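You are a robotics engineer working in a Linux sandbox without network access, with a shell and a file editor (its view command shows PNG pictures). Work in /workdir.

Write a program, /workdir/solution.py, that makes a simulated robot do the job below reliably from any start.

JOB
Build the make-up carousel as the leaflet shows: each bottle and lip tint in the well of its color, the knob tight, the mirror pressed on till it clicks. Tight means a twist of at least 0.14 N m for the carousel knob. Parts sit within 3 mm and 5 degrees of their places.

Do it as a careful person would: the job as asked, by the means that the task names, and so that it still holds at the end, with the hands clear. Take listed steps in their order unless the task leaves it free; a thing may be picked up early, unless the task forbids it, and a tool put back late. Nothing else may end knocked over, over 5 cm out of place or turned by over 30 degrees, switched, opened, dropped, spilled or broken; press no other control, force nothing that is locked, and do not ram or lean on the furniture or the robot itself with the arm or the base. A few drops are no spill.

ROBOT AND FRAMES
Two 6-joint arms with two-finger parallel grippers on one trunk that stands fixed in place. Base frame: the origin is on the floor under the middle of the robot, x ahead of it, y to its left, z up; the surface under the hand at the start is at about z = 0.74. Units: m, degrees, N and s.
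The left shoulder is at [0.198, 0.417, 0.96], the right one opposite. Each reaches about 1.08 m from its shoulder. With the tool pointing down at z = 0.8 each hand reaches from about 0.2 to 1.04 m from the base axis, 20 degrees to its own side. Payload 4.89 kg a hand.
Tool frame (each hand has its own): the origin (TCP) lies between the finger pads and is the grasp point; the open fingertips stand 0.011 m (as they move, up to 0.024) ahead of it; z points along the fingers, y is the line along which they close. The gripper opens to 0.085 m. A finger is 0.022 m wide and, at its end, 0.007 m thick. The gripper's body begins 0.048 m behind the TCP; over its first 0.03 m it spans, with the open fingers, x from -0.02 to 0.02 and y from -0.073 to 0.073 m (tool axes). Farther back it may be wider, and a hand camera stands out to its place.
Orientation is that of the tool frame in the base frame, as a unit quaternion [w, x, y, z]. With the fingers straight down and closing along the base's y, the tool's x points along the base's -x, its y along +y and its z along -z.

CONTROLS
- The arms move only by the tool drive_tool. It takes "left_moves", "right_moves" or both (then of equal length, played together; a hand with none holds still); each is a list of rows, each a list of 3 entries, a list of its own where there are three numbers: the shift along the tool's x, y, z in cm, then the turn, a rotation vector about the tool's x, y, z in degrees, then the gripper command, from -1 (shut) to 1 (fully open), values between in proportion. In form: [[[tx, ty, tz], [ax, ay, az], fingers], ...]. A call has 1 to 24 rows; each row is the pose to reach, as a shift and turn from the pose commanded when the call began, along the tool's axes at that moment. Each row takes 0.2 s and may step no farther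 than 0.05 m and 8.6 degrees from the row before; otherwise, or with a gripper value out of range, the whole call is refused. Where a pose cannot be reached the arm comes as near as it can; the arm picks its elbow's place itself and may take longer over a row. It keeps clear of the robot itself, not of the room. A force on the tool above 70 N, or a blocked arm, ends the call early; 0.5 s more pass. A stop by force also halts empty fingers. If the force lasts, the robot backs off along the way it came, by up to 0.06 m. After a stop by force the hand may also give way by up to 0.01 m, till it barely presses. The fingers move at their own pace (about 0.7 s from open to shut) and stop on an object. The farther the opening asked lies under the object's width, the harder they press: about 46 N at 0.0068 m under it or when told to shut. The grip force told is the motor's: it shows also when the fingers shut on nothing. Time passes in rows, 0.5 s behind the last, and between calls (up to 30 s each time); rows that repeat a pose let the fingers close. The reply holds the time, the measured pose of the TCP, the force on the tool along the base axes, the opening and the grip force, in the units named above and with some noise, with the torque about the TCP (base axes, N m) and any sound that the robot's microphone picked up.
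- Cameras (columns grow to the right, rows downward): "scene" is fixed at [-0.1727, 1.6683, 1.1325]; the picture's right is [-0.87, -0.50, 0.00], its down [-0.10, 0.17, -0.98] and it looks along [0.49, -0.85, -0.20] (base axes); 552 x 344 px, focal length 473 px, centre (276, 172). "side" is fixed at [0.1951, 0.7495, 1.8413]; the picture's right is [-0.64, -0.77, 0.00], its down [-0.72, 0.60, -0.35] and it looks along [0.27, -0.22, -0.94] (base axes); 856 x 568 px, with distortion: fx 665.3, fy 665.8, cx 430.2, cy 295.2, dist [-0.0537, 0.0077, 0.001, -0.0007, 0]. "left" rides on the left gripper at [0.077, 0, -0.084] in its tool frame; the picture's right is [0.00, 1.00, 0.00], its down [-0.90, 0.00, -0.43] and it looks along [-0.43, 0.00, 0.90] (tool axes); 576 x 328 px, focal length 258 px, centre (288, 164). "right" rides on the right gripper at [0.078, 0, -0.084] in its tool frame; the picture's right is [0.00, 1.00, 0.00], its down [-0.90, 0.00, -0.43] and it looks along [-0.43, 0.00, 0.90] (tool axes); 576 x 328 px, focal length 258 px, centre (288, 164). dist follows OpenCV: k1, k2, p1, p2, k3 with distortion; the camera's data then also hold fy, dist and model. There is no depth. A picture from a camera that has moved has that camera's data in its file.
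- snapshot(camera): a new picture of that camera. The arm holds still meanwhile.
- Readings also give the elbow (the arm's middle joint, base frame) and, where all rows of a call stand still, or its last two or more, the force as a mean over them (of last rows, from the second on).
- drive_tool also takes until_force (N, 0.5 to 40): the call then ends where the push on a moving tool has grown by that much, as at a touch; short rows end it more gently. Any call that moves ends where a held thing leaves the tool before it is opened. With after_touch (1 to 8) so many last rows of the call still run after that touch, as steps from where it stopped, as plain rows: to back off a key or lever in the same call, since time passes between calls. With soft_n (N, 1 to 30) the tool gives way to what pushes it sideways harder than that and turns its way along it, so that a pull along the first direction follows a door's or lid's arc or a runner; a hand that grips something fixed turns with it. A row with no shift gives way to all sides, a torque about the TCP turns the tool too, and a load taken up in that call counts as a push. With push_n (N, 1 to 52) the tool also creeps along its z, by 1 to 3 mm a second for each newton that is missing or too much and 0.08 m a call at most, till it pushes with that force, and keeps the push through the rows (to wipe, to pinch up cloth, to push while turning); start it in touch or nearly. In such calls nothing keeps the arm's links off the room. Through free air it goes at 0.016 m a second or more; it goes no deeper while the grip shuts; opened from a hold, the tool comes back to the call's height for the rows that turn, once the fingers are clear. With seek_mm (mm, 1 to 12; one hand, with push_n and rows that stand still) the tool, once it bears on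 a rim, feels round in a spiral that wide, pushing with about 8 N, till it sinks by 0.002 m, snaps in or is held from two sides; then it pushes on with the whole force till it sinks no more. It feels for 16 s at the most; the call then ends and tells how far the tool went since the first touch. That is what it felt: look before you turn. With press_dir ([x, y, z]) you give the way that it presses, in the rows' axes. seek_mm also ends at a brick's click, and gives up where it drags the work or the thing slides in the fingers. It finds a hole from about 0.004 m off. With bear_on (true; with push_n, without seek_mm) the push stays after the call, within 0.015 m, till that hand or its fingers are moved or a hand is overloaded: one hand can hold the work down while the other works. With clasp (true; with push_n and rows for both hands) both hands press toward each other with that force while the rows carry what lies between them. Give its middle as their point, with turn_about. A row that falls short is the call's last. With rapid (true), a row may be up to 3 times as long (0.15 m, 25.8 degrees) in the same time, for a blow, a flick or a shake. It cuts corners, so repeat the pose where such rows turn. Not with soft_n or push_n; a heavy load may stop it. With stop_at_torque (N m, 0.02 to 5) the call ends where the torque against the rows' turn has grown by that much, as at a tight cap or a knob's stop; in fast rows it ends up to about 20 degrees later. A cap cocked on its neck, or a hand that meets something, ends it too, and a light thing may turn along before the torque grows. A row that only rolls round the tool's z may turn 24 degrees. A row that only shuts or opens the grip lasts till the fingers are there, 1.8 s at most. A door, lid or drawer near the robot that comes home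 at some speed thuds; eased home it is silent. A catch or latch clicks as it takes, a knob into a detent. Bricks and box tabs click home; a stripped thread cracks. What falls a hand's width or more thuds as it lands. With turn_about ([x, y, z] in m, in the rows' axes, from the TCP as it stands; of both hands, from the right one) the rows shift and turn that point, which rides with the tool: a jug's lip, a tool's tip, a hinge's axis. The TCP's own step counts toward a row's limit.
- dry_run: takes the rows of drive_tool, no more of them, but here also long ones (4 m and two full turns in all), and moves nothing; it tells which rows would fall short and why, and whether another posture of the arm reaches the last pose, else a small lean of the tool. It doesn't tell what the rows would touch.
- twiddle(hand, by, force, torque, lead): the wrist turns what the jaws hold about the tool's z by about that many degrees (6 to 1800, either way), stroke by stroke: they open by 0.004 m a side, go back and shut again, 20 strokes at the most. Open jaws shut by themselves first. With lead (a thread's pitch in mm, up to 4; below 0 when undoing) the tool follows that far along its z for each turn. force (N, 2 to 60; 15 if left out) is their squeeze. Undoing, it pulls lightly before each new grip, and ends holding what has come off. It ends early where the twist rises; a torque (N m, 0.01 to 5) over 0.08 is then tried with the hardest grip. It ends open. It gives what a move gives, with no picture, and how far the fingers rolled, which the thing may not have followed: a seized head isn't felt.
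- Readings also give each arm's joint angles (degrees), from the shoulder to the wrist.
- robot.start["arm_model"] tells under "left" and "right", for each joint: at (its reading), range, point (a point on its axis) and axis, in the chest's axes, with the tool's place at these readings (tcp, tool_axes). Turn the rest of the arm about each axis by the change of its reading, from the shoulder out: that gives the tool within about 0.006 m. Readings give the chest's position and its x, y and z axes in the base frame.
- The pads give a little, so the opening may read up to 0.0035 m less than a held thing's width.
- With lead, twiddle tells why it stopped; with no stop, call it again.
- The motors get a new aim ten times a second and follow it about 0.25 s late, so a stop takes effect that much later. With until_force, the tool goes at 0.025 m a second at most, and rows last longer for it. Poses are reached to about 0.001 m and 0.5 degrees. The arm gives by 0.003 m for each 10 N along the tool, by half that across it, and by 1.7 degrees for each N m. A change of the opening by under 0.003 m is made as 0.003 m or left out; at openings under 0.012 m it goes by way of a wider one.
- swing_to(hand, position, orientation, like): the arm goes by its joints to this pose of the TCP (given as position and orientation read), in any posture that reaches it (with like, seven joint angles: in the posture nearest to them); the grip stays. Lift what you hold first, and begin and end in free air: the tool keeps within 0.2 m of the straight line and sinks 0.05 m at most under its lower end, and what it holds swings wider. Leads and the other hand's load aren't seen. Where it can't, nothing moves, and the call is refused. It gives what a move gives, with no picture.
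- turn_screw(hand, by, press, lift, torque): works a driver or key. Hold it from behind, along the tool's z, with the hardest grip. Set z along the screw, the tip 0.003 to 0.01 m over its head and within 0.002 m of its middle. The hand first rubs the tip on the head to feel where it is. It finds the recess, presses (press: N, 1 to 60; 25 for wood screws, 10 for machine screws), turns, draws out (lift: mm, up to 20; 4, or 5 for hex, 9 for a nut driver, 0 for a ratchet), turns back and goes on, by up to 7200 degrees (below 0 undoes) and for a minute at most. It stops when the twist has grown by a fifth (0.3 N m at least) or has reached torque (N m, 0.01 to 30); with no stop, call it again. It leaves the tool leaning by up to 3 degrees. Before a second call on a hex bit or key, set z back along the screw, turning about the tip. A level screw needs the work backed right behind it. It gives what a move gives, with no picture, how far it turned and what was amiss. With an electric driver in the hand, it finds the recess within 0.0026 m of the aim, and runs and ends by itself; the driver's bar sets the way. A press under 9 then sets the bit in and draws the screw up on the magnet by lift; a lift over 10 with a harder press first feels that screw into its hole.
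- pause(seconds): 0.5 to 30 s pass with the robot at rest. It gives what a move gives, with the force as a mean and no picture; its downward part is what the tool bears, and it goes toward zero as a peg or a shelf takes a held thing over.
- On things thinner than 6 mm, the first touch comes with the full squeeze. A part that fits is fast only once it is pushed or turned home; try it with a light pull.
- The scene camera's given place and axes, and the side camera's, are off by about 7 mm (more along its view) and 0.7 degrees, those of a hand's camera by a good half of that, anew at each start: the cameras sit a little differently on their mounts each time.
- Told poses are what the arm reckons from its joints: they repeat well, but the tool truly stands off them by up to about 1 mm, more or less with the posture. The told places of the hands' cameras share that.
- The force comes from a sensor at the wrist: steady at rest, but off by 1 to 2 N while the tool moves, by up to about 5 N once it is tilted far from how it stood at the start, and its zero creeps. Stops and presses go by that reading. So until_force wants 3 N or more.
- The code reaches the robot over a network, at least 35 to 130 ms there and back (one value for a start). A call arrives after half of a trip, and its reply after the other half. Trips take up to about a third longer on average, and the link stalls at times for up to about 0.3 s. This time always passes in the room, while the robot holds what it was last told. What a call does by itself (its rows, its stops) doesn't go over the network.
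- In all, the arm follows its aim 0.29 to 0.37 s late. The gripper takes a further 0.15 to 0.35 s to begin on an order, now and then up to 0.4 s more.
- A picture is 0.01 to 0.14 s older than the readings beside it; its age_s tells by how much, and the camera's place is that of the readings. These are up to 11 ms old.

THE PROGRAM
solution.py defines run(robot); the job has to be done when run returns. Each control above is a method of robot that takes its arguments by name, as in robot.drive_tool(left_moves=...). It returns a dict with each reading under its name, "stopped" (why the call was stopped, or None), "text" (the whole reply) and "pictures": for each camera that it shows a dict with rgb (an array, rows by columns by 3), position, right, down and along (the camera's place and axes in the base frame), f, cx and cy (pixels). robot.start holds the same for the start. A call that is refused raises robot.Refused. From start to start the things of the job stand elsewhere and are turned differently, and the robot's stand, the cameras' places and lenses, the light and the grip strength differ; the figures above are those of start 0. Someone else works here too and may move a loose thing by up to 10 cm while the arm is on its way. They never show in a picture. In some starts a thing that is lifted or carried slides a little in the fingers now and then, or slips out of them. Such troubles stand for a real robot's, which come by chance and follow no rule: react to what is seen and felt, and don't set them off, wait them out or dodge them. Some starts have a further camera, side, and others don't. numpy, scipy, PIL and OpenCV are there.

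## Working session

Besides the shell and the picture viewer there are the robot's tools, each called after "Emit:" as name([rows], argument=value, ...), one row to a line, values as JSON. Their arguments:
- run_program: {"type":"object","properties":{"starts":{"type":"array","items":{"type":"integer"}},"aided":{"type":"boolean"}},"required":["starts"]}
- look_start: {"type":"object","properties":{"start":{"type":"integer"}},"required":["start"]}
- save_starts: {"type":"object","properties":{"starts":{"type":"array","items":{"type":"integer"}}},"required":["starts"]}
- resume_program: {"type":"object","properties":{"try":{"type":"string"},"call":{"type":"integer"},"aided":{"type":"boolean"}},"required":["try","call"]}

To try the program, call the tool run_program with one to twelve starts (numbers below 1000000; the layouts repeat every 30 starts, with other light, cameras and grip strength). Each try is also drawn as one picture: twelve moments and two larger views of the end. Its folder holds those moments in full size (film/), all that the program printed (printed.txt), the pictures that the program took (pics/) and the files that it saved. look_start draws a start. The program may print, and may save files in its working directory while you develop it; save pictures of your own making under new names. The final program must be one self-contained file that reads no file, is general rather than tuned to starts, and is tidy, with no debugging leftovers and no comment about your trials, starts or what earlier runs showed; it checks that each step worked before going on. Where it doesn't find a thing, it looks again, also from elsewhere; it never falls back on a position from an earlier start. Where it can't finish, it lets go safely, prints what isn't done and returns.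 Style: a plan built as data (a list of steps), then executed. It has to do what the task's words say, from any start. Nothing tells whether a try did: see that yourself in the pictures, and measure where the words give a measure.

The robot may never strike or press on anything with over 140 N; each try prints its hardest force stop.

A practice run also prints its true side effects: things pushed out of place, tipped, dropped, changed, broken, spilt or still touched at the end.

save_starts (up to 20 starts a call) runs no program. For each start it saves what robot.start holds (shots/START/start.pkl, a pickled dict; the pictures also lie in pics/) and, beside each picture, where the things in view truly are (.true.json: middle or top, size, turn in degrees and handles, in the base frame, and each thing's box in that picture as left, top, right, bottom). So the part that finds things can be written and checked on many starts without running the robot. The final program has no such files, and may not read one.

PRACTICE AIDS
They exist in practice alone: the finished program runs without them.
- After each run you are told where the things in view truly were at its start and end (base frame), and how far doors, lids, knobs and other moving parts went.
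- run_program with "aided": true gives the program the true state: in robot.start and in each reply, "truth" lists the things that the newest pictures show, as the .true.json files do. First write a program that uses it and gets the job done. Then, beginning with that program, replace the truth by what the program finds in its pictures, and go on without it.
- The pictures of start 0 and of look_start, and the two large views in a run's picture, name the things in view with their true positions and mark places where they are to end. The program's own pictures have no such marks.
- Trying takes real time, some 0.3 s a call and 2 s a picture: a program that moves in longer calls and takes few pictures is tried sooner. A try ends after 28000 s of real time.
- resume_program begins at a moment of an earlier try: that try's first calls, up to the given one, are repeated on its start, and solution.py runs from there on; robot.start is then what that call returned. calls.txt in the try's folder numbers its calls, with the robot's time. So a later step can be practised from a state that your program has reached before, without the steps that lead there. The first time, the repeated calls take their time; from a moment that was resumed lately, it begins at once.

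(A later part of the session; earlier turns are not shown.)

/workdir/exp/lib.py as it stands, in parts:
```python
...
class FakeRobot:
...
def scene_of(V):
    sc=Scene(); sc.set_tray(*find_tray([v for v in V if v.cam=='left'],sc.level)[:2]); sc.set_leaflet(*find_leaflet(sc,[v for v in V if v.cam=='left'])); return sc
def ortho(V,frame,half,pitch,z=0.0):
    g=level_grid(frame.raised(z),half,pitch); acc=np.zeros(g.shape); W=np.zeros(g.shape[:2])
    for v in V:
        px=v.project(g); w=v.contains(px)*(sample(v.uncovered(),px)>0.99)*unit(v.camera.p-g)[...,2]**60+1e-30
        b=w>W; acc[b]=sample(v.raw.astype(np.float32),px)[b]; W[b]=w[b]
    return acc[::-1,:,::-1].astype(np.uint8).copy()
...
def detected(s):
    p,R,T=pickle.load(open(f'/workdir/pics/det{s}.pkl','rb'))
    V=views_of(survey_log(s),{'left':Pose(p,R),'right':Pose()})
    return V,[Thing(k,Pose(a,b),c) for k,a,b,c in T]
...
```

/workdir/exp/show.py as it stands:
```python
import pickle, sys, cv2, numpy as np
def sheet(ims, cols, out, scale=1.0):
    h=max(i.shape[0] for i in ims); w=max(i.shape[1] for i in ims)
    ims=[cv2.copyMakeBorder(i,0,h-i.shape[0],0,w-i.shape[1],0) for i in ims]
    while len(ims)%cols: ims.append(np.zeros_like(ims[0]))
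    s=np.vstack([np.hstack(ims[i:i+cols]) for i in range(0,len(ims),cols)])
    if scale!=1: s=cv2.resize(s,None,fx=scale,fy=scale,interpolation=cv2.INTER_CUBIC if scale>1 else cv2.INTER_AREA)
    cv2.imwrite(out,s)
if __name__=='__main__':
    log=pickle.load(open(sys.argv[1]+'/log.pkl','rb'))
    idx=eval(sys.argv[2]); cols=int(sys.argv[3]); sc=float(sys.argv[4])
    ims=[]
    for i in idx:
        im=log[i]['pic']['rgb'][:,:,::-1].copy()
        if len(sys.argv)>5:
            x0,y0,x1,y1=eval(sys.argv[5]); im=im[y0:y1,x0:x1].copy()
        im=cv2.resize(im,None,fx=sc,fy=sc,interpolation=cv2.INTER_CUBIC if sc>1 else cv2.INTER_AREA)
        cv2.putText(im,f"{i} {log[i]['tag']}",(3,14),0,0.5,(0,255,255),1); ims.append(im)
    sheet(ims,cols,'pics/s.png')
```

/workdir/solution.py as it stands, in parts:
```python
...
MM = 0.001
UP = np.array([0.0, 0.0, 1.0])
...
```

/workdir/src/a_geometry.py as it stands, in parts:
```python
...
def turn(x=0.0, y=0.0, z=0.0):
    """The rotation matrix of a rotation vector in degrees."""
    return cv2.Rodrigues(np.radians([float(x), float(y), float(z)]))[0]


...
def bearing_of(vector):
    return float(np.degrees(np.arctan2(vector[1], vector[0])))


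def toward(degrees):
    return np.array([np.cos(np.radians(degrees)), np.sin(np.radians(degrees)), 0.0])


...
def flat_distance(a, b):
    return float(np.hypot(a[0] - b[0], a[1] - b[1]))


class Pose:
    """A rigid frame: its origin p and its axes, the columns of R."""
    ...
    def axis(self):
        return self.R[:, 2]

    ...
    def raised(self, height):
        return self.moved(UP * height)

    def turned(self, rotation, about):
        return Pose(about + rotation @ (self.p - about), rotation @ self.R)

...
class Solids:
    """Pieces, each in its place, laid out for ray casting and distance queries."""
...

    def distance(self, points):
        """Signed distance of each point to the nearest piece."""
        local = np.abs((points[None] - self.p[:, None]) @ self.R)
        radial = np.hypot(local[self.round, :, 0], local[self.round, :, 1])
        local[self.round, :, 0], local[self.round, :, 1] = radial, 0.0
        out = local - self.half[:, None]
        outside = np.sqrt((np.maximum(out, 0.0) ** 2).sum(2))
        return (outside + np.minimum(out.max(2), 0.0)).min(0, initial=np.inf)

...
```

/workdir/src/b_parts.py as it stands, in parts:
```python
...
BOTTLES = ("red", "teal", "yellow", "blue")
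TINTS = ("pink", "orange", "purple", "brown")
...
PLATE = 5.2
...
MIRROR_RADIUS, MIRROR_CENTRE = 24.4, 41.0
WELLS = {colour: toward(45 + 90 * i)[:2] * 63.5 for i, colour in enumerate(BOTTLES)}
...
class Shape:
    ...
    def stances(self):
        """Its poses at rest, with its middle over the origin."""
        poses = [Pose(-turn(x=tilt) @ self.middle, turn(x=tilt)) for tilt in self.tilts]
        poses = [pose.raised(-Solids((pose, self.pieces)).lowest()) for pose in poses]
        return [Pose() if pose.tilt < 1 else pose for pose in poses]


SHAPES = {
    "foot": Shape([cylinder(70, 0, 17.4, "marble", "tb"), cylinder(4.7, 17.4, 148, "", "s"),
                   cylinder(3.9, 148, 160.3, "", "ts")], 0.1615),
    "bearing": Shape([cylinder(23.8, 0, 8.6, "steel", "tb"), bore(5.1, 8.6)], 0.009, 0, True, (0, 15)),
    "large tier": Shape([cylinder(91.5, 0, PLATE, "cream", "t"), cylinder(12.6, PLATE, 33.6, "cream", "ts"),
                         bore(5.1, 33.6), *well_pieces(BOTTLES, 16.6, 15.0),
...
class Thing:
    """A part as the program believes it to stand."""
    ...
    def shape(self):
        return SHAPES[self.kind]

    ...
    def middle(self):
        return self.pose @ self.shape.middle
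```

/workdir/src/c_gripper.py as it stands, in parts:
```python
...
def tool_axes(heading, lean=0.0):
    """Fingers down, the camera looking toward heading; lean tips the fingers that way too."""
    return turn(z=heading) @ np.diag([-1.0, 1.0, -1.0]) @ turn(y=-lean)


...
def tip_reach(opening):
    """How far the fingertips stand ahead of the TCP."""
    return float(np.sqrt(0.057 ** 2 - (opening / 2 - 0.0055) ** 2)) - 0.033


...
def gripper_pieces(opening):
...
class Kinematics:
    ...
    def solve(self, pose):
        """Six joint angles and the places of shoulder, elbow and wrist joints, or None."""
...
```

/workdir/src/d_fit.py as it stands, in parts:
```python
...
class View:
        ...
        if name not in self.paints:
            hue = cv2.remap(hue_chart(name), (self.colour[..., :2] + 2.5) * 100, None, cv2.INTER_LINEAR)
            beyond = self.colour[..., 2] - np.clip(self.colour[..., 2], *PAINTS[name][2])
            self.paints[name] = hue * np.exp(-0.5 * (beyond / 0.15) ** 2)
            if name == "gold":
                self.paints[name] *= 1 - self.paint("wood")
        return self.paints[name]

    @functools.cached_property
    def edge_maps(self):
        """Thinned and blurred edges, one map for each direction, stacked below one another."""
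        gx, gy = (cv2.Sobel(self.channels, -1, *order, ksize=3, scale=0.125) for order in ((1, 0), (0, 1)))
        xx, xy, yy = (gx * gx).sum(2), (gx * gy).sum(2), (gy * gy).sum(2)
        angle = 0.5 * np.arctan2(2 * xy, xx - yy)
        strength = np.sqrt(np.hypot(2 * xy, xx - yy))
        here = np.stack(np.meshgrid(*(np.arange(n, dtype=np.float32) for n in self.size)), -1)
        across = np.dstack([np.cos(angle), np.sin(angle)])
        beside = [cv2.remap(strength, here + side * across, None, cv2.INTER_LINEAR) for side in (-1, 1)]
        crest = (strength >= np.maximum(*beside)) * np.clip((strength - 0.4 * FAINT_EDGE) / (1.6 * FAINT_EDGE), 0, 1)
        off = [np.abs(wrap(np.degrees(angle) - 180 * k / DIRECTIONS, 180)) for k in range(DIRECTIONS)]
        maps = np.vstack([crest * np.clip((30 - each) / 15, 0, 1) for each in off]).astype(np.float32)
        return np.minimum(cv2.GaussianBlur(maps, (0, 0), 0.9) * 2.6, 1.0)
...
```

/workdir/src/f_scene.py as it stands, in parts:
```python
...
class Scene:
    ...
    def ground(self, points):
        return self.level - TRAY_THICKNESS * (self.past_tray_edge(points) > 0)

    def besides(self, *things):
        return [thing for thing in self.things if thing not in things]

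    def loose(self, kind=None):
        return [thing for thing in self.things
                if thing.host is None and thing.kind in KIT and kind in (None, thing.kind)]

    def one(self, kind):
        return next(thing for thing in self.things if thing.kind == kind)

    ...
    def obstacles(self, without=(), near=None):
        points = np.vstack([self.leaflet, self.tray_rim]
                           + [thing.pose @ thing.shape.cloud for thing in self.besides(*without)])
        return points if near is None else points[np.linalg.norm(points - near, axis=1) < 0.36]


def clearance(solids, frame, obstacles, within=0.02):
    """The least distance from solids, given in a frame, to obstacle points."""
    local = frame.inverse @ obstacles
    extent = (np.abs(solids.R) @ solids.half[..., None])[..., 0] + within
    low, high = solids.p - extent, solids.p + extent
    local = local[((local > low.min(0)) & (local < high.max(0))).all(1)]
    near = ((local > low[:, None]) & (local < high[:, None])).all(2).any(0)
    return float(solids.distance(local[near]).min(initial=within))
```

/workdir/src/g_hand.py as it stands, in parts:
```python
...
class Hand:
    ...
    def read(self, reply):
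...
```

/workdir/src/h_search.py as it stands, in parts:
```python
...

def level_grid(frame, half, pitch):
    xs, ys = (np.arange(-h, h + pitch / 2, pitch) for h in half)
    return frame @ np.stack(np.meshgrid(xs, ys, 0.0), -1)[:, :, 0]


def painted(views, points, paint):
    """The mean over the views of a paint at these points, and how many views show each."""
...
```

View /workdir/pics/a.png

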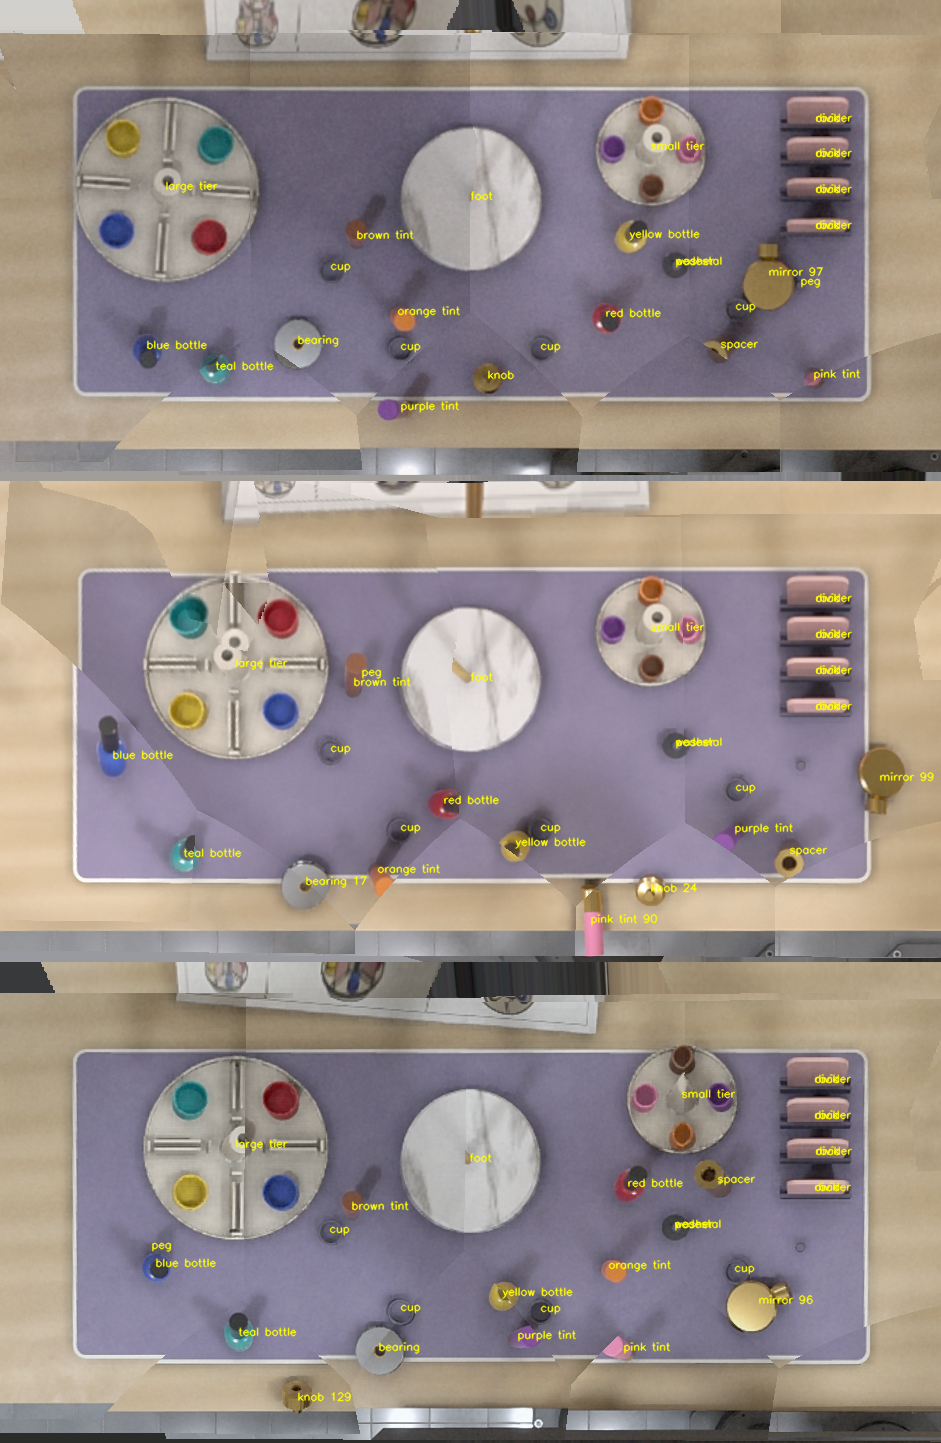

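```bash
cd /workdir && python3 - <<'E'
import re
p='src/c_gripper.py'; s=open(p).read()
s=s.rstrip('\n')+'''

    def strain(self, pose):
        """How near the pose lies to the arm's limits: 0 at ease, 1 at a limit."""
        joints, points = self.solve(pose)
        spare = [(joints[2] - self.ELBOW_RANGE[0]) / 25, (self.ELBOW_RANGE[1] - joints[2]) / 8,
                 (joints[4] - self.WRIST_RANGE[0]) / 20, (self.WRIST_RANGE[1] - joints[4]) / 20,
                 (self.ROLL_RANGE - abs(joints[5])) / 25,
                 (flat_distance(points[-1], self.base) - self.NEAREST) / 0.04]
        return max(0.0, 1 - min(spare))


'''
open(p,'w').write(s)
E
cat > src/i_grasp.py <<'E'
# ---------------------------------------------------------------------------
# Choosing how to take a part so that it can also be put in its place
# ---------------------------------------------------------------------------

ALL_ROUND = range(0, 360, 15)
HOVER = 0.06
LEAST_ROOM = 1.2 * MM


@dataclass(frozen=True)
class Hold:
    """Where the pads may press on a part: the line of contact in its frame and its width there (mm)."""
    width: float
    start: tuple
    end: tuple
    headings: tuple = ALL_ROUND


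def band(width, low, high, headings=ALL_ROUND):
    return Hold(width, (0, 0, low), (0, 0, high), headings)


HOLDS = {
    "bearing": [band(47.6, 0, 8.6)],
    "large tier": [band(25.2, 14, 33.6)],
    "divider": [band(4, 18, 50, (0, 180)), band(56, 15, 45, (90, 270))],
    "spacer": [band(25.4, 14, 45.9)],
    "small tier": [band(25.6, 14, 37.7)],
    "washer": [band(25.6, 0, 1.5)],
    "knob": [band(29.8, 0, 15.7)],
    "mirror": [Hold(2 * MIRROR_RADIUS, (0, -2.7, MIRROR_CENTRE), (0, 2.7, MIRROR_CENTRE), (90, 270))],
    **{f"{colour} bottle": [band(15.7, 35, 61.3)] for colour in BOTTLES},
    **{f"{colour} tint": [band(18, 30, 65.4)] for colour in TINTS},
}


@dataclass(frozen=True, eq=False)
class Grasp:
    """A way to hold a part: the tool's pose in the part's frame, and the gap beside each open finger."""
    hold: Hold
    tool: Pose
    gap: float
    cost: float

    @property
    def width(self):
        return self.hold.width * MM

    @property
    def opening(self):
        return self.width + 2 * self.gap


@functools.cache
def grasp_families(hold):
    """The grasps of a hold, best first; those of one family differ only in their heading."""
    line = np.linspace(hold.start, hold.end, 40) * MM
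    length, tip = math.dist(hold.start, hold.end), tip_reach(hold.width * MM)
    wanted = min(length, 17.0)
    anchors = np.linspace(hold.start, hold.end, int(length / 3.5) + 2) * MM
    families = []
    for lean, aside, bite, anchor in itertools.product(
            np.arange(-75, 76, 7.5), (0, -4.5, 4.5, -8.5, 8.5), (0, 2.5) if length < 6 else (0,), anchors):
        tool = Pose(anchor, tool_axes(hold.headings[0], lean)) @ Pose([-aside * MM, 0, bite * MM - tip])
        on_pad = tool.inverse @ line
        margin = np.minimum(11 * MM - np.abs(on_pad[:, 0]), tip - on_pad[:, 2])
        contact = length * np.clip(margin / (2 * MM), 0, 1).mean()
        if contact > 0.45 * wanted:
            cost = 25 * max(0.0, 1 - contact / wanted) + 0.05 * contact + 0.15 * abs(lean) + 0.25 * abs(aside)
            for gap, extra in ((6 * MM, 0), (3 * MM, 6)):
                families.append([Grasp(hold, Pose(R=turn(z=heading - hold.headings[0])) @ tool, gap, cost + extra)
                                 for heading in hold.headings])
    return sorted(families, key=lambda family: family[0].cost)


@functools.cache
def gripper_solids(opening):
    return Solids((Pose(), gripper_pieces(opening)))


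@functools.cache
def finger_corners(opening):
    return np.vstack([piece.corners() for piece in gripper_pieces(opening)])


def both_ways_up(thing):
    over = thing.pose.turned(thing.pose.R @ turn(x=180) @ thing.pose.R.T, thing.middle)
    return [thing.pose, over][:1 + thing.shape.flips]


@dataclass
class Landing:
    """A pose in which a part may be let go, and how far above it the way down begins."""
    pose: Pose
    rise: float
    cost: float = 0.0


@dataclass
class Transfer:
    """How a part, taken to stand at source, gets to its landing."""
    grasp: Grasp
    source: Pose
    landing: Landing
    cost: float


class Planner:
    def __init__(self, hand, thing, without=()):
        self.hand, self.thing, self.scene = hand, thing, hand.scene
        self.obstacles = self.scene.obstacles([thing, *without])
        self.costs = {}

    def way_down(self, grasp, part, rise):
        """What it costs to come straight down to this grasp of the part; infinite if it can't be done."""
        tool = part @ grasp.tool
        key = grasp.opening, rise, *np.round([*tool.p * 1e4, *tool.R.ravel() * 100])
        if key not in self.costs:
            self.costs[key] = self.arm_cost(tool, grasp.width, rise)
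            if self.costs[key] < np.inf:
                self.costs[key] += self.room_cost(tool, grasp, part, rise)
        return self.costs[key]

    def arm_cost(self, tool, width, rise):
        corners, ends = tool @ finger_corners(width), (tool, tool.raised(rise))
        if (corners[:, 2] - self.scene.ground(corners)).min() < 0.4 * MM or not all(map(self.hand.can_take, ends)):
            return np.inf
        roll = abs(self.hand.arm.solve(tool)[0][5])
        return 20 * max(map(self.hand.arm.strain, ends)) ** 2 + roll / 90

    def room_cost(self, tool, grasp, part, rise):
        solids, own = gripper_solids(grasp.opening), part @ self.thing.shape.cloud[::2]
        near = self.obstacles[np.linalg.norm(self.obstacles[:, :2] - tool.p[:2], axis=1) < 0.25]
        room = clearance(gripper_solids(grasp.width), tool, near, 0.01)
        for height in np.arange(0, rise, 0.008):
            room = min(room, clearance(solids, tool.raised(height), near, 0.01))
            if room < LEAST_ROOM or (height < 0.03 and clearance(solids, tool.raised(height), own, 0.003) < 2 * MM):
                return np.inf
        return 20 * (1 - room / 0.01) ** 2

    def transfer(self, landings, suits=lambda grasp: True):
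        """The best way to take the thing and let it go at one of the landings, or None."""
        families = sorted((family for hold in HOLDS[self.thing.kind] for family in grasp_families(hold)),
                          key=lambda family: family[0].cost)
        best = Transfer(None, None, None, np.inf)
        for family, source in itertools.product(families, both_ways_up(self.thing)):
            if family[0].cost > best.cost - 1.5:
                break
            for grasp in filter(suits, family):
                if (source @ grasp.tool).axis[2] > -0.25:
                    continue
                ends = [(landing.cost + self.way_down(grasp, landing.pose, landing.rise), index)
                        for index, landing in enumerate(landings) if grasp.cost + landing.cost < best.cost]
                cost, index = min(ends, default=(np.inf, 0))
                if grasp.cost + cost < best.cost:
                    cost += grasp.cost + self.way_down(grasp, source, HOVER)
                    best = min(best, Transfer(grasp, source, landings[index], cost), key=lambda each: each.cost)
        return best if best.grasp else None


E
cat > exp/plan.py <<'E'
from lib import *
def hands(s,sc):
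    rb=FakeRobot(s); L,R=Hand(rb,'left',sc),Hand(rb,'right',sc); L.partner,R.partner=R,L; return L,R
def seats(sc):
    foot=sc.one('foot')
    def on(host,at,z,entry,yaws,drop=0): return host,[Landing(host.pose@Pose(np.array([*at,z+drop])*MM,turn(z=y)),(entry-z+30)*MM,c) for y,c in yaws]
    free=[(y,0) for y in ALL_ROUND]
    yield 'bearing',on(foot,(0,0),17.5,161.5,free)
    yield 'large tier',on(foot,(0,0),26.7,161.5,free)
    big=sc.one('large tier')
    for i in range(4): yield 'divider',on(big,toward(90*i)[:2]*57,PLATE,16.5,[(90*i,0),(90*i+180,0)])
    for c in BOTTLES: yield c+' bottle',on(big,WELLS[c],PLATE,15,free)
    yield 'spacer',on(foot,(0,0),60.5,161.5,free)
    y0=bearing_of(big.pose.R[:,0])-bearing_of(foot.pose.R[:,0])
    yield 'small tier',on(foot,(0,0),106.5,161.5,[(y0+y,30*(y>0)) for y in ALL_ROUND])
    yield 'washer',on(foot,(0,0),144.5,161.5,free,4)
    yield 'knob',on(foot,(0,0),146,161.5,free)
    small=sc.one('small tier')
    for c in TINTS: yield c+' tint',on(small,WELLS[c],PLATE,16,free)
    yield 'mirror',on(foot,(0,0),165.5,175.5,[(y0+y,30*(y%180>0)) for y in ALL_ROUND])
if __name__=='__main__':
  for s in eval(sys.argv[1]):
    V,T=detected(s); sc=scene_of(V); sc.things=[t for t in T if t.kind!='peg']; L,R=hands(s,sc); txt=[]; t00=time.time()
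    for kind,(host,lands) in seats(sc):
        t0=time.time(); th=sc.loose(kind)[0]
        suits=(lambda g:g.tool.tilt>179 and np.hypot(*g.tool.p[:2])<1e-4) if kind=='knob' else (lambda g:True)
        tr=Planner(L,th).transfer(lands,suits)
        if tr is None:
            txt.append('%s NONE(t%.0f d%.2f %.0fs)'%(kind,th.pose.tilt,flat_distance(th.pose.p,L.arm.base),time.time()-t0)); th.pose=lands[0].pose
        else:
            g=tr.grasp; lean=np.degrees(np.arcsin(-g.tool.R[2,0]))
            if len(sys.argv)>2 or tr.cost>float(25) or time.time()-t0>6: txt.append('%s c%.0f/%.0f l%.0f z%.0f g%.0f %.0fs'%(kind,tr.cost,g.cost,lean,(g.tool@(UP*tip_reach(g.width)))[2]*1e3,g.gap*1e3,time.time()-t0))
            th.pose=tr.landing.pose
        th.host=host
    print(s,'%.0fs'%(time.time()-t00),'; '.join(txt),flush=True)
E
cd exp && export OMP_NUM_THREADS=1 OPENBLAS_NUM_THREADS=1 && (timeout 500 python3 plan.py "[0]" v & timeout 500 python3 plan.py "[7]" v; wait)
```

```text
7 87s bearing c36/20 l38 z8 g6 17s; large tier c14/10 l-30 z22 g6 8s; divider c2/1 l-0 z31 g6 0s; divider c3/1 l-0 z31 g6 0s; divider c3/2 l7 z31 g6 0s; divider c3/1 l-0 z31 g6 0s; red bottle c1/1 l-0 z42 g6 0s; teal bottle c2/2 l7 z42 g6 1s; yellow bottle c1/1 l-0 z42 g6 0s; blue bottle c4/3 l15 z42 g6 2s; spacer c6/5 l30 z27 g6 11s; small tier c2/1 l-0 z17 g6 1s; washer c18/4 l-0 z-1 g6 25s; knob c22/12 l-0 z6 g6 1s; pink tint c11/10 l-38 z46 g6 14s; orange tint c2/1 l-0 z46 g6 0s; purple tint c2/2 l7 z46 g6 1s; brown tint c2/1 l-0 z46 g6 0s; mirror c25/11 l60 z32 g6 4s
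0 91s bearing c36/20 l38 z8 g6 20s; large tier c12/10 l-30 z22 g6 6s; divider c3/1 l-0 z31 g6 0s; divider c2/1 l-0 z31 g6 0s; divider c2/1 l-0 z31 g6 0s; divider c2/1 l-0 z31 g6 0s; red bottle c2/2 l-7 z42 g6 1s; teal bottle c1/1 l-0 z42 g6 0s; yellow bottle c1/1 l-0 z42 g6 0s; blue bottle c1/1 l-0 z42 g6 0s; spacer c6/5 l-30 z27 g6 13s; small tier c3/1 l-0 z17 g6 1s; washer c18/4 l-0 z-1 g6 32s; knob NONE(t0 d0.26 1s); pink tint c2/1 l-0 z46 g6 0s; orange tint c1/1 l-0 z46 g6 0s; purple tint c4/3 l-15 z46 g6 4s; brown tint c1/1 l-0 z46 g6 0s; mirror c17/14 l-75 z32 g6 12s
```

```bash
cd /workdir && python3 - <<'E'
p='src/i_grasp.py'; s=open(p).read()
a=s.index('@dataclass(frozen=True, eq=False)\nclass Grasp')
s=s[:a]+'''@dataclass(frozen=True, eq=False)
class Grasp:
    """A way to hold a part: the tool's pose in the part's frame, and the gap beside each open finger."""
    hold: Hold
    tool: Pose
    gap: float
    cost: float

    @property
    def width(self):
        return self.hold.width * MM

    @property
    def opening(self):
        return self.width + 2 * self.gap

    def turned(self, heading):
        return replace(self, tool=Pose(R=turn(z=heading)) @ self.tool)


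@functools.cache
def grasps_of(hold):
    """The grasps of a hold at heading zero; the less of the pads bears, the more one costs."""
    line = np.linspace(hold.start, hold.end, 40) * MM
    length, tip = math.dist(hold.start, hold.end), tip_reach(hold.width * MM)
    wanted = min(length, 17.0)
    anchors = np.linspace(hold.start, hold.end, int(length / 3.5) + 2) * MM
    back = Pose(R=turn(z=-hold.headings[0]))
    grasps = []
    for lean, aside, bite, anchor in itertools.product(
            np.arange(-75, 76, 7.5), (0, -4.5, 4.5, -8.5, 8.5), (0, 2.5) if length < 6 else (0,), anchors):
        tool = Pose(anchor, tool_axes(hold.headings[0], lean)) @ Pose([-aside * MM, 0, bite * MM - tip])
        on_pad = tool.inverse @ line
        margin = np.minimum(11 * MM - np.abs(on_pad[:, 0]), tip - on_pad[:, 2])
        contact = length * np.clip(margin / (2 * MM), 0, 1).mean()
        if contact > 0.45 * wanted:
            cost = 25 * max(0.0, 1 - contact / wanted) + 0.05 * contact + 0.25 * abs(aside)
            grasps += [Grasp(hold, back @ tool, 6 * MM, cost), Grasp(hold, back @ tool, 3 * MM, cost + 6)]
    return grasps


def lean_cost(grasp, part):
    """For each heading of the grasp, what the tool's lean costs with the part in this pose."""
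    up, along = part.R[2], grasp.tool.axis
    headings = np.radians(grasp.hold.headings)
    down = -(up[0] * np.cos(headings) + up[1] * np.sin(headings)) * along[0] - up[2] * along[2]
    lean = np.degrees(np.arccos(np.clip(down, -1, 1)))
    return np.where(lean < 76, 0.06 * lean + 0.002 * lean ** 2, np.inf)


@functools.cache
def gripper_solids(opening):
    return Solids((Pose(), gripper_pieces(opening)))


@functools.cache
def gripper_corners(opening):
    return np.vstack([piece.corners() for piece in gripper_pieces(opening)])


def both_ways_up(thing):
    over = thing.pose.turned(thing.pose.R @ turn(x=180) @ thing.pose.R.T, thing.middle)
    return [thing.pose, over][:1 + thing.shape.flips]


@dataclass
class Landing:
    """A pose in which a part may be let go, the height of the way down to it, and what it costs:
    as it is, and turned about the part's axis."""
    pose: Pose
    rise: float
    cost: float = 0.0
    spin_cost: float = 0.0


@dataclass
class Transfer:
    """How a part that stands at source gets to its goal."""
    grasp: Grasp
    source: Pose
    goal: Pose
    cost: float


class Planner:
    def __init__(self, hand, thing, without=()):
        self.hand, self.thing, self.scene = hand, thing, hand.scene
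        self.obstacles = self.scene.obstacles([thing, *without])

    def arm_cost(self, tool, width, rise):
        corners, ends = tool @ gripper_corners(width), (tool, tool.raised(rise))
        if (corners[:, 2] - self.scene.ground(corners)).min() < 0.4 * MM or not all(map(self.hand.can_take, ends)):
            return np.inf
        return 20 * max(map(self.hand.arm.strain, ends)) ** 2 + abs(self.hand.arm.solve(tool)[0][5]) / 90

    def room_cost(self, tool, grasp, rise):
        solids = gripper_solids(grasp.opening)
        hull = tool @ gripper_corners(grasp.opening)
        low, high = hull.min(0) - 0.01, hull.max(0) + 0.01 + UP * rise
        near = self.obstacles[((self.obstacles > low) & (self.obstacles < high)).all(1)]
        room = clearance(gripper_solids(grasp.width), tool, near, 0.01)
        for height in np.arange(0, min(rise, near[:, 2].max(initial=0.0) - low[2]), 0.008):
            if room >= LEAST_ROOM:
                room = min(room, clearance(solids, tool.raised(height), near, 0.01))
        return 20 * (1 - room / 0.01) ** 2 if room >= LEAST_ROOM else np.inf

    def ways_down(self, grasp, part, rise, limit):
        """For each heading, the cost of coming straight down to the grasp; infinite above the limit."""
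        costs = lean_cost(grasp, part)
        for index, heading in enumerate(grasp.hold.headings):
            tool = part @ grasp.turned(heading).tool
            if costs[index] < limit:
                costs[index] += self.arm_cost(tool, grasp.width, rise)
            costs[index] += self.room_cost(tool, grasp, rise) if costs[index] < limit else np.inf
        return costs

    def fits_over(self, grasp, part):
        """Whether the open gripper keeps off the part itself as it comes down."""
        held = grasp.turned(grasp.hold.headings[0])
        return all(clearance(gripper_solids(grasp.opening), (part @ held.tool).raised(height),
                             part @ self.thing.shape.cloud, 0.003) > 2 * MM for height in (0.0, 0.01, 0.02))

    def transfer(self, landings, suits=lambda grasp: True):
        """The best way to take the thing and let it go at one of the landings, or None."""
        choices = [(grasp.cost + lean_cost(grasp, source).min(), lean_cost(grasp, landing.pose).min() + landing.cost,
                    grasp, source, landing)
                   for hold in HOLDS[self.thing.kind] for grasp in filter(suits, grasps_of(hold))
                   for source in both_ways_up(self.thing) for landing in landings]
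        best, found = Transfer(None, None, None, 1000.0), 0
        for taking, leaving, grasp, source, landing in sorted(choices, key=lambda choice: choice[0] + choice[1]):
            if taking + leaving > best.cost - 1.5 or found > 20:
                break
            if not self.fits_over(grasp, landing.pose):
                continue
            starts = grasp.cost + self.ways_down(grasp, source, HOVER, best.cost - grasp.cost - leaving)
            ends = landing.cost + self.ways_down(grasp, landing.pose, landing.rise,
                                                 best.cost - starts.min() - landing.cost)
            costs = starts[:, None] + ends + landing.spin_cost * (1 - np.eye(len(ends)))
            found += costs.min() < np.inf
            if costs.min() < best.cost:
                first, last = (grasp.hold.headings[i] for i in np.unravel_index(costs.argmin(), costs.shape))
                best = Transfer(grasp.turned(first), source, landing.pose @ Pose(R=turn(z=last - first)), costs.min())
        return best if best.grasp else None


'''
open(p,'w').write(s)
p='exp/plan.py'; s=open(p).read()
s=s.replace('''    def on(host,at,z,entry,yaws,drop=0): return host,[Landing(host.pose@Pose(np.array([*at,z+drop])*MM,turn(z=y)),(entry-z+30)*MM,c) for y,c in yaws]
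    free=[(y,0) for y in ALL_ROUND]''','''    def on(host,at,z,entry,yaws,drop=0,spin=0): return host,[Landing(host.pose@Pose(np.array([*at,z+drop])*MM,turn(z=y)),(entry-z+30)*MM,c,spin) for y,c in yaws]
    free=[(0,0)]''').replace("[(90*i,0),(90*i+180,0)]","[(90*i,0)]").replace("[(y0+y,30*(y>0)) for y in ALL_ROUND]","[(y0,0)],spin=30").replace("[(y0+y,30*(y%180>0)) for y in ALL_ROUND]","[(y0+y,30*(y>0)) for y in (0,45,90,135)]").replace("tr.landing.pose","tr.goal").replace("lean=np.degrees(np.arcsin(-g.tool.R[2,0]))","lean=-np.degrees(np.arcsin(g.tool.R[2,0]))")
open(p,'w').write(s)
E
cd exp && export OMP_NUM_THREADS=1 OPENBLAS_NUM_THREADS=1 && (timeout 570 python3 plan.py "[0,2,4,5,6,8,9]" & timeout 570 python3 plan.py "[7,10,12,13,15,16,17,25]"; wait)
```

```text
0 21s bearing c41/14 l38 z8 g6 6s; spacer c9/1 l-22 z27 g6 7s; knob NONE(t0 d0.26 0s)
7 25s bearing c39/14 l38 z8 g6 10s; spacer c9/1 l22 z27 g6 8s; mirror c32/2 l60 z32 g6 0s
10 13s bearing c39/14 l38 z8 g6 6s; mirror c37/6 l45 z33 g6 0s
2 23s bearing c41/14 l38 z8 g6 4s; spacer c9/1 l22 z27 g6 9s; mirror NONE(t102 d0.82 1s)
12 22s bearing NONE(t0 d0.79 2s); spacer c10/1 l22 z27 g6 11s
4 19s bearing NONE(t0 d0.74 4s); spacer c9/1 l22 z27 g6 7s; mirror NONE(t95 d0.87 1s)
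5 16s bearing c40/14 l38 z8 g6 5s; mirror NONE(t94 d0.94 1s)
13 24s bearing c40/14 l38 z8 g6 7s; spacer c9/1 l22 z27 g6 10s; mirror c26/6 l45 z33 g6 0s
6 20s bearing NONE(t0 d0.75 3s); spacer c9/1 l22 z27 g6 7s; knob c28/12 l-0 z6 g6 0s; mirror NONE(t98 d0.96 1s)
8 16s bearing c42/14 l38 z8 g6 5s; knob NONE(t0 d0.18 0s); mirror c79/8 l75 z32 g6 1s
15 44s bearing c40/14 l38 z8 g6 2s; divider c34/4 l38 z31 g6 2s; knob NONE(t0 d0.75 0s); orange tint c7/1 l22 z46 g6 12s; mirror NONE(t98 d0.98 1s)
9 16s bearing c39/14 l38 z8 g6 6s; mirror c30/5 l-53 z36 g6 0s
16 12s bearing c40/14 l38 z8 g6 2s; knob NONE(t18 d0.19 0s); mirror NONE(t95 d0.32 1s)
17 21s bearing c38/14 l38 z8 g6 7s; spacer c9/1 l22 z27 g6 7s; mirror NONE(t99 d0.74 1s)
25 20s bearing c48/14 l38 z8 g6 1s; spacer c9/1 l-22 z27 g6 8s; knob NONE(t129 d0.26 0s); mirror NONE(t96 d0.37 1s)
```

```bash
cd /workdir && python3 - <<'E'
p='src/f_scene.py'; s=open(p).read()
s=s.replace('''        points = np.vstack([self.leaflet, self.tray_rim]
                           + [thing.pose @ thing.shape.cloud for thing in self.besides(*without)])''','''        points = np.vstack([self.leaflet] + [thing.pose @ thing.shape.cloud for thing in self.besides(*without)])''')
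s=s.replace('''    def besides(self''','''    def is_above_ground(self, pieces, pose):
        corners = pose @ pieces.corners
        return ((corners[:, 2] - self.ground(corners)).min() > 0.4 * MM
                and (corners[:, 2].min() > self.level or clearance(pieces, pose, self.tray_rim, MM) > 0.4 * MM))

    def besides(self''')
open(p,'w').write(s)
p='src/a_geometry.py'; s=open(p).read()
s=s.replace('''    def distance(self, points):''','''    @functools.cached_property
    def corners(self):
        return np.vstack([Pose(p, R) @ piece.pose.inverse @ piece.corners()
                          for p, R, piece in zip(self.p, self.R, self.pieces)])

    def distance(self, points):''')
open(p,'w').write(s)
p='src/i_grasp.py'; s=open(p).read()
s=s.replace('''@functools.cache
def gripper_corners(opening):
    return np.vstack([piece.corners() for piece in gripper_pieces(opening)])


''','')
s=s.replace('''        corners, ends = tool @ gripper_corners(width), (tool, tool.raised(rise))
        if (corners[:, 2] - self.scene.ground(corners)).min() < 0.4 * MM or not all(map(self.hand.can_take, ends)):''','''        ends = tool, tool.raised(rise)
        if not (self.scene.is_above_ground(gripper_solids(width), tool) and all(map(self.hand.can_take, ends))):''')
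s=s.replace("hull = tool @ gripper_corners(grasp.opening)","hull = tool @ solids.corners")
open(p,'w').write(s)
E
cd exp && export OMP_NUM_THREADS=1 OPENBLAS_NUM_THREADS=1 && cat > q.py <<'E'
from plan import *
ims=[]
for s,kind in ((12,'bearing'),(4,'bearing'),(6,'bearing'),(15,'knob'),(2,'mirror'),(17,'mirror'),(4,'mirror'),(5,'mirror'),(6,'mirror'),(15,'mirror')):
    V,T=detected(s); sc=scene_of(V); sc.things=[t for t in T if t.kind!='peg']; L,R=hands(s,sc); S=[v for v in V if v.tag=='survey']
    for k,(host,lands) in seats(sc):
        th=sc.loose(k)[0]
        if k==kind: break
        th.pose=lands[0].pose; th.host=host
    print(s,kind,[(lambda t:t and round(t.cost))(Planner(H,th).transfer(lands)) for H in (L,R)],round(flat_distance(th.pose.p,R.arm.base),2),round(flat_distance(sc.one('foot').pose.p,R.arm.base),2))
    im=ortho(S,Pose([*th.middle[:2],sc.level],sc.tray.R),np.array([.08,.08]),0.0008,0.004); ims.append((255*(im/255.)**0.7).astype(np.uint8))
sheet(ims,5,'/workdir/pics/a.png')
E
python3 q.py
```

```text
12 bearing [None, None] 0.94 0.8
4 bearing [None, None] 0.95 0.82
6 bearing [None, None] 0.88 0.8
15 knob [24, 22] 0.8 0.87
2 mirror [None, None] 0.42 0.8
17 mirror [None, None] 0.53 0.94
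4 mirror [None, 30] 0.56 0.82
5 mirror [None, 22] 0.64 0.81
6 mirror [None, 20] 0.54 0.8
15 mirror [None, 38] 0.64 0.87
```

View /workdir/pics/a.png

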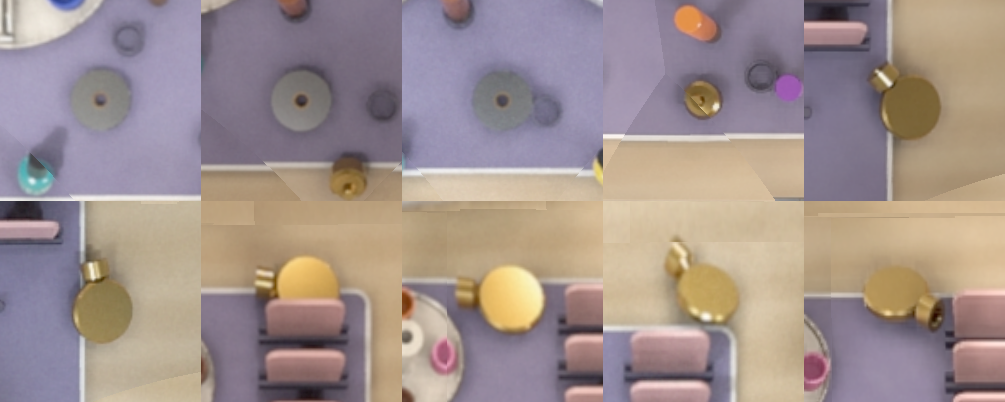

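```bash
cd /workdir && python3 - <<'E'
p='src/f_scene.py'; s=open(p).read()
s=s.replace('''    def is_above_ground(self, pieces, pose):
        corners = pose @ pieces.corners
        return ((corners[:, 2] - self.ground(corners)).min() > 0.4 * MM
                and (corners[:, 2].min() > self.level or clearance(pieces, pose, self.tray_rim, MM) > 0.4 * MM))
''','''    def height_over_ground(self, points):
        return float((points[:, 2] - self.ground(points)).min())

    def is_above_ground(self, solids, pose):
        corners = pose @ solids.corners
        return (self.height_over_ground(corners) > 0.4 * MM
                and (corners[:, 2].min() > self.level or clearance(solids, pose, self.tray_rim, MM) > 0.4 * MM))
''')
s=s.replace('''def clearance(''','''    def free_spots(self, thing, centre, count):
        """Places on the tray with the most room for the thing, at an easy reach from an arm's base."""
        spots = level_grid(self.tray, self.tray_half - thing.shape.radius - 0.015, 0.01).reshape(-1, 3)
        room = KDTree(self.obstacles([thing])[:, :2]).query(spots[:, :2])[0]
        room = np.minimum(room, np.linalg.norm(spots - self.one("foot").pose.p, axis=1) - SHAPES["large tier"].radius)
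        merit = np.minimum(room, 0.09) - 0.15 * np.abs(np.linalg.norm((spots - centre)[:, :2], axis=1) - 0.58)
        merit[room < thing.shape.extent + 0.005] = -np.inf
        for _ in range(count):
            if merit.max() > -np.inf:
                spot = spots[merit.argmax()]
                merit[np.linalg.norm(spots - spot, axis=1) < 0.06] = -np.inf
                yield spot


def level_grid(frame, half, pitch):
    xs, ys = (np.arange(-h, h + pitch / 2, pitch) for h in half)
    return frame @ np.stack(np.meshgrid(xs, ys, 0.0), -1)[:, :, 0]


def clearance(''').replace('''< 0.36]


    def free_spots''','''< 0.36]

    def free_spots''')
open(p,'w').write(s)
p='src/h_search.py'; s=open(p).read()
s=s.replace('''def level_grid(frame, half, pitch):
    xs, ys = (np.arange(-h, h + pitch / 2, pitch) for h in half)
    return frame @ np.stack(np.meshgrid(xs, ys, 0.0), -1)[:, :, 0]


''','')
open(p,'w').write(s)
p='src/i_grasp.py'; s=open(p).read()
s=s.replace('''(90, 270))],
    **{f"{colour} bottle"''','''(90, 270)),
               band(18.8, 0, 13.3, (90, 270))],
    **{f"{colour} bottle"''')
a=s.index('class Planner')
s=s[:a]+'''class Planner:
    """Plans for one hand and one thing, as if the things in without were gone."""

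    def __init__(self, hand, thing, without=()):
        self.hand, self.thing, self.scene = hand, thing, hand.scene
        self.obstacles = self.scene.obstacles([thing, *without])
        self.strays = [other for other in self.scene.loose() if other not in (thing, *without) and other.kind != "foot"]

    def arm_cost(self, tool, width, rise, sunk):
        ends = tool, tool.raised(rise)
        if not (self.scene.is_above_ground(gripper_solids(width), tool.raised(sunk))
                and all(map(self.hand.can_take, ends))):
            return np.inf
        return 20 * max(map(self.hand.arm.strain, ends)) ** 2 + abs(self.hand.arm.solve(tool)[0][5]) / 90

    def room_cost(self, tool, grasp, rise):
        solids = gripper_solids(grasp.opening)
        hull = tool @ solids.corners
        low, high = hull.min(0) - 0.01, hull.max(0) + 0.01 + UP * rise
        near = self.obstacles[((self.obstacles > low) & (self.obstacles < high)).all(1)]
        room = clearance(gripper_solids(grasp.width), tool, near, 0.01)
        for height in np.arange(0, min(rise, near[:, 2].max(initial=0.0) - low[2]), 0.008):
            if room >= LEAST_ROOM:
                room = min(room, clearance(solids, tool.raised(height), near, 0.01))
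        return 20 * (1 - room / 0.01) ** 2 if room >= LEAST_ROOM else np.inf

    def ways_down(self, grasp, part, rise, limit):
        """For each heading, the cost of coming straight down to the grasp; infinite above the limit."""
        costs = lean_cost(grasp, part)
        sunk = -self.scene.height_over_ground(part @ self.thing.shape.cloud)
        for index, heading in enumerate(grasp.hold.headings):
            tool = part @ grasp.turned(heading).tool
            if costs[index] < limit:
                costs[index] += self.arm_cost(tool, grasp.width, rise, sunk if sunk > -2 * MM else 0.0)
            costs[index] += self.room_cost(tool, grasp, rise) if costs[index] < limit else np.inf
        return costs

    def fits_over(self, grasp, part):
        """Whether the open gripper keeps off the part itself as it goes straight up from it."""
        tool = part @ grasp.turned(grasp.hold.headings[0]).tool
        return all(clearance(gripper_solids(grasp.opening), tool.raised(height),
                             part @ self.thing.shape.cloud, 0.003) > 2 * MM for height in (0.0, 0.01, 0.02))

    def is_clear(self, landing):
        """Whether no loose part stands where this one is to come down."""
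        solids = Solids((Pose(), self.thing.shape.pieces))
        return all(clearance(solids, landing.pose.raised(height), other.pose @ other.shape.cloud) > 2 * MM
                   for other in self.strays for height in np.arange(0, 0.05, 0.004)
                   if flat_distance(other.middle, landing.pose.p) < other.shape.extent + self.thing.shape.extent)

    def transfer(self, landings, suits=None, thing_pose=None):
        """The best way to take the thing and let it go at one of the landings, or None."""
        sources = both_ways_up(Thing(self.thing.kind, thing_pose or self.thing.pose))
        choices = [(grasp.cost + lean_cost(grasp, source).min(), landing.cost + lean_cost(grasp, landing.pose).min(),
                    grasp, source, landing)
                   for landing in filter(self.is_clear, landings) for source in sources
                   for hold in HOLDS[self.thing.kind] for grasp in filter(suits, grasps_of(hold))]
        best, found = Transfer(None, None, None, None, 1000.0), 0
        for taking, leaving, grasp, source, landing in sorted(choices, key=lambda choice: choice[0] + choice[1]):
            if taking + leaving > best.cost - 1.5 or found > 12:
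                break
            if not self.fits_over(grasp, landing.pose):
                continue
            starts = grasp.cost + self.ways_down(grasp, source, HOVER, best.cost - grasp.cost - leaving)
            ends = landing.cost + self.ways_down(grasp, landing.pose, landing.rise,
                                                 best.cost - starts.min() - landing.cost)
            costs = starts[:, None] + ends + landing.spin_cost * (1 - np.eye(len(ends)))
            found += costs.min() < np.inf
            if costs.min() < best.cost:
                first, last = (grasp.hold.headings[i] for i in np.unravel_index(costs.argmin(), costs.shape))
                best = Transfer(self.hand, grasp.turned(first), source,
                                landing.pose @ Pose(R=turn(z=last - first)), costs.min())
        return best if best.grasp else None

    def rests(self):
        """Poses in which the thing can be left on the tray, each with the landings that lead to it."""
        shape = self.thing.shape
        stance = shape.stances()[-1 if self.thing.kind == "divider" else 0]
        squat = stance.tilt < 1 and shape.height < 2.2 * shape.radius
        for spot in self.scene.free_spots(self.thing, self.hand.arm.base, 4):
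            for yaw in range(0, 360, 45) if stance.tilt > 1 else [0]:
                rest = Pose(spot, turn(z=yaw)) @ stance
                tipped = [rest.turned(turn(*toward(way) * 25), spot) for way in range(0, 360, 90) if squat]
                yield rest, [Landing(rest, HOVER, spin_cost=0.0 if stance.tilt < 1 else np.inf)] + [
                    Landing(pose.raised(-self.scene.height_over_ground(pose @ shape.cloud)), HOVER, 25.0)
                    for pose in tipped]


'''
s=s.replace('''    """How a part that stands at source gets to its goal."""
''','''    """How a part that stands at source gets to its goal."""
    hand: Hand
''')
s=s.replace("landing.spin_cost * (1 - np.eye(len(ends)))","np.where(np.eye(len(ends)), 0.0, landing.spin_cost)")
open(p,'w').write(s)
E
cd exp && export OMP_NUM_THREADS=1 OPENBLAS_NUM_THREADS=1 && cat > q.py <<'E'
from plan import *
for s,kind in eval(sys.argv[1]):
    V,T=detected(s); sc=scene_of(V); sc.things=[t for t in T if t.kind!='peg']; L,R=hands(s,sc); t0=time.time()
    for k,(host,lands) in seats(sc):
        th=sc.loose(k)[0]
        if k==kind: break
        th.pose=lands[0].pose; th.host=host
    suits=(lambda g:g.tool.tilt>179 and np.hypot(*g.tool.p[:2])<1e-4) if kind=='knob' else None
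    c=[(lambda t:t and round(t.cost))(Planner(H,th).transfer(lands,suits)) for H in (L,R)]; out=[]
    if not any(c):
        P=Planner(L,th)
        for rest,ls in P.rests():
            a=P.transfer(ls); b=a and P.transfer(lands,suits,rest)
            out.append((a and round(a.cost),b and round(b.cost)))
            if b: out.append((a.grasp.hold.width,round(a.goal.tilt))); break
    print(s,kind,c,out,'%.0fs'%(time.time()-t0),flush=True)
E
python3 q.py "[(12,'bearing'),(4,'bearing'),(6,'bearing'),(15,'knob'),(2,'mirror'),(17,'mirror'),(8,'mirror')]" & python3 q.py "[(0,'knob'),(8,'knob'),(16,'knob'),(25,'knob'),(16,'mirror'),(25,'mirror'),(7,'mirror')]"; wait
```

```text
0 knob [None, None] [(14, 20), (29.8, 0)] 1s
8 knob [None, None] [(20, 20), (29.8, 0)] 1s
16 knob [None, None] [(25, 20), (29.8, 0)] 1s
25 knob [None, None] [(57, 20), (29.8, 25)] 1s
12 bearing [40, 40] [] 9s
4 bearing [39, 39] [] 9s
16 mirror [None, None] [(None, None), (None, None), (None, None), (None, None), (None, None), (None, None), (None, None), (None, None), (None, None), (None, None), (None, None), (None, None), (None, None), (None, None), (None, None), (None, None), (None, None), (None, None), (None, None), (None, None), (None, None), (None, None), (None, None), (None, None), (None, None), (None, None), (None, None), (None, None), (None, None), (None, None), (None, None), (None, None)] 19s
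6 bearing [40, 39] [] 9s
15 knob [None, 25] [] 1s
2 mirror [25, None] [] 2s
17 mirror [27, 54] [] 1s
8 mirror [64, 58] [] 3s
25 mirror [None, None] [(None, None), (None, None), (None, None), (None, None), (None, None), (None, None), (None, None), (None, None), (None, None), (None, None), (None, None), (None, None), (None, None), (None, None), (None, None), (None, None), (None, None), (None, None), (None, None), (None, None), (None, None), (None, None), (None, None), (None, None), (None, None), (None, None), (None, None), (None, None), (None, None), (None, None), (None, None), (None, None)] 19s
7 mirror [20, 20] [] 0s
```

```bash
cd /workdir/exp && export OMP_NUM_THREADS=1 OPENBLAS_NUM_THREADS=1 && cat > q.py <<'E'
from plan import *
from collections import Counter
for s,kind in eval(sys.argv[1]):
    V,T=detected(s); sc=scene_of(V); sc.things=[t for t in T if t.kind!='peg']; L,R=hands(s,sc); t0=time.time()
    for k,(host,lands) in seats(sc):
        th=sc.loose(k)[0]
        if k==kind: break
        th.pose=lands[0].pose; th.host=host
    P=Planner(L,th); rest,ls=next(P.rests()); C=Counter()
    print(s,kind,'foot',round(flat_distance(sc.one('foot').pose.p,L.arm.base),2),'over',round(sc.height_over_ground(th.pose@th.shape.cloud)*1e3,1),'roll',round(np.degrees(np.arcsin(th.pose.R[2,0])),1),'clear',P.is_clear(ls[0]),[(t.kind,round(flat_distance(t.middle,th.middle)*1e3)) for t in sc.besides(th) if flat_distance(t.middle,th.middle)<0.06])
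    for name,part in (('src',th.pose),('dst',ls[0].pose)):
        sunk=-sc.height_over_ground(part@th.shape.cloud)
        for h in HOLDS[kind]:
            for g in grasps_of(h):
                lc=lean_cost(g,part)
                for i,hd in enumerate(h.headings):
                    if lc[i]==np.inf: continue
                    tool=part@g.turned(hd).tool
                    why='ground' if not sc.is_above_ground(gripper_solids(g.width),tool.raised(sunk)) else 'arm' if P.arm_cost(tool,g.width,HOVER,sunk)==np.inf else 'room' if P.room_cost(tool,g,HOVER)==np.inf else 'own' if not P.fits_over(g,part) else 'ok'
                    C[name,h.width,why]+=1
    print(sorted(C.items()))
E
python3 q.py "[(16,'mirror'),(15,'knob')]" & python3 q.py "[(25,'mirror')]"; wait
```

```text
25 mirror foot 0.38 over 1.3 roll 4.3 clear True [('cup', 39)]
[(('dst', 18.8, 'arm'), 14), (('dst', 18.8, 'ground'), 122), (('dst', 18.8, 'ok'), 23), (('dst', 18.8, 'own'), 61), (('dst', 48.8, 'arm'), 12), (('dst', 48.8, 'ground'), 430), (('dst', 48.8, 'ok'), 46), (('src', 18.8, 'arm'), 76), (('src', 18.8, 'ground'), 144), (('src', 48.8, 'arm'), 12), (('src', 48.8, 'ground'), 476)]
16 mirror foot 0.4 over 1.9 roll -3.3 clear True [('cup', 24)]
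[(('dst', 18.8, 'arm'), 14), (('dst', 18.8, 'ground'), 122), (('dst', 18.8, 'ok'), 23), (('dst', 18.8, 'own'), 61), (('dst', 48.8, 'arm'), 12), (('dst', 48.8, 'ground'), 430), (('dst', 48.8, 'ok'), 46), (('src', 18.8, 'arm'), 88), (('src', 18.8, 'ground'), 132), (('src', 48.8, 'arm'), 44), (('src', 48.8, 'ground'), 444)]
15 knob foot 0.92 over -0.6 roll -0.0 clear True [('orange tint', 55), ('cup', 49)]
[(('dst', 29.8, 'arm'), 418), (('dst', 29.8, 'ground'), 6384), (('dst', 29.8, 'ok'), 3496), (('dst', 29.8, 'room'), 22), (('src', 29.8, 'arm'), 580), (('src', 29.8, 'ground'), 6384), (('src', 29.8, 'ok'), 1728), (('src', 29.8, 'room'), 1628)]
```

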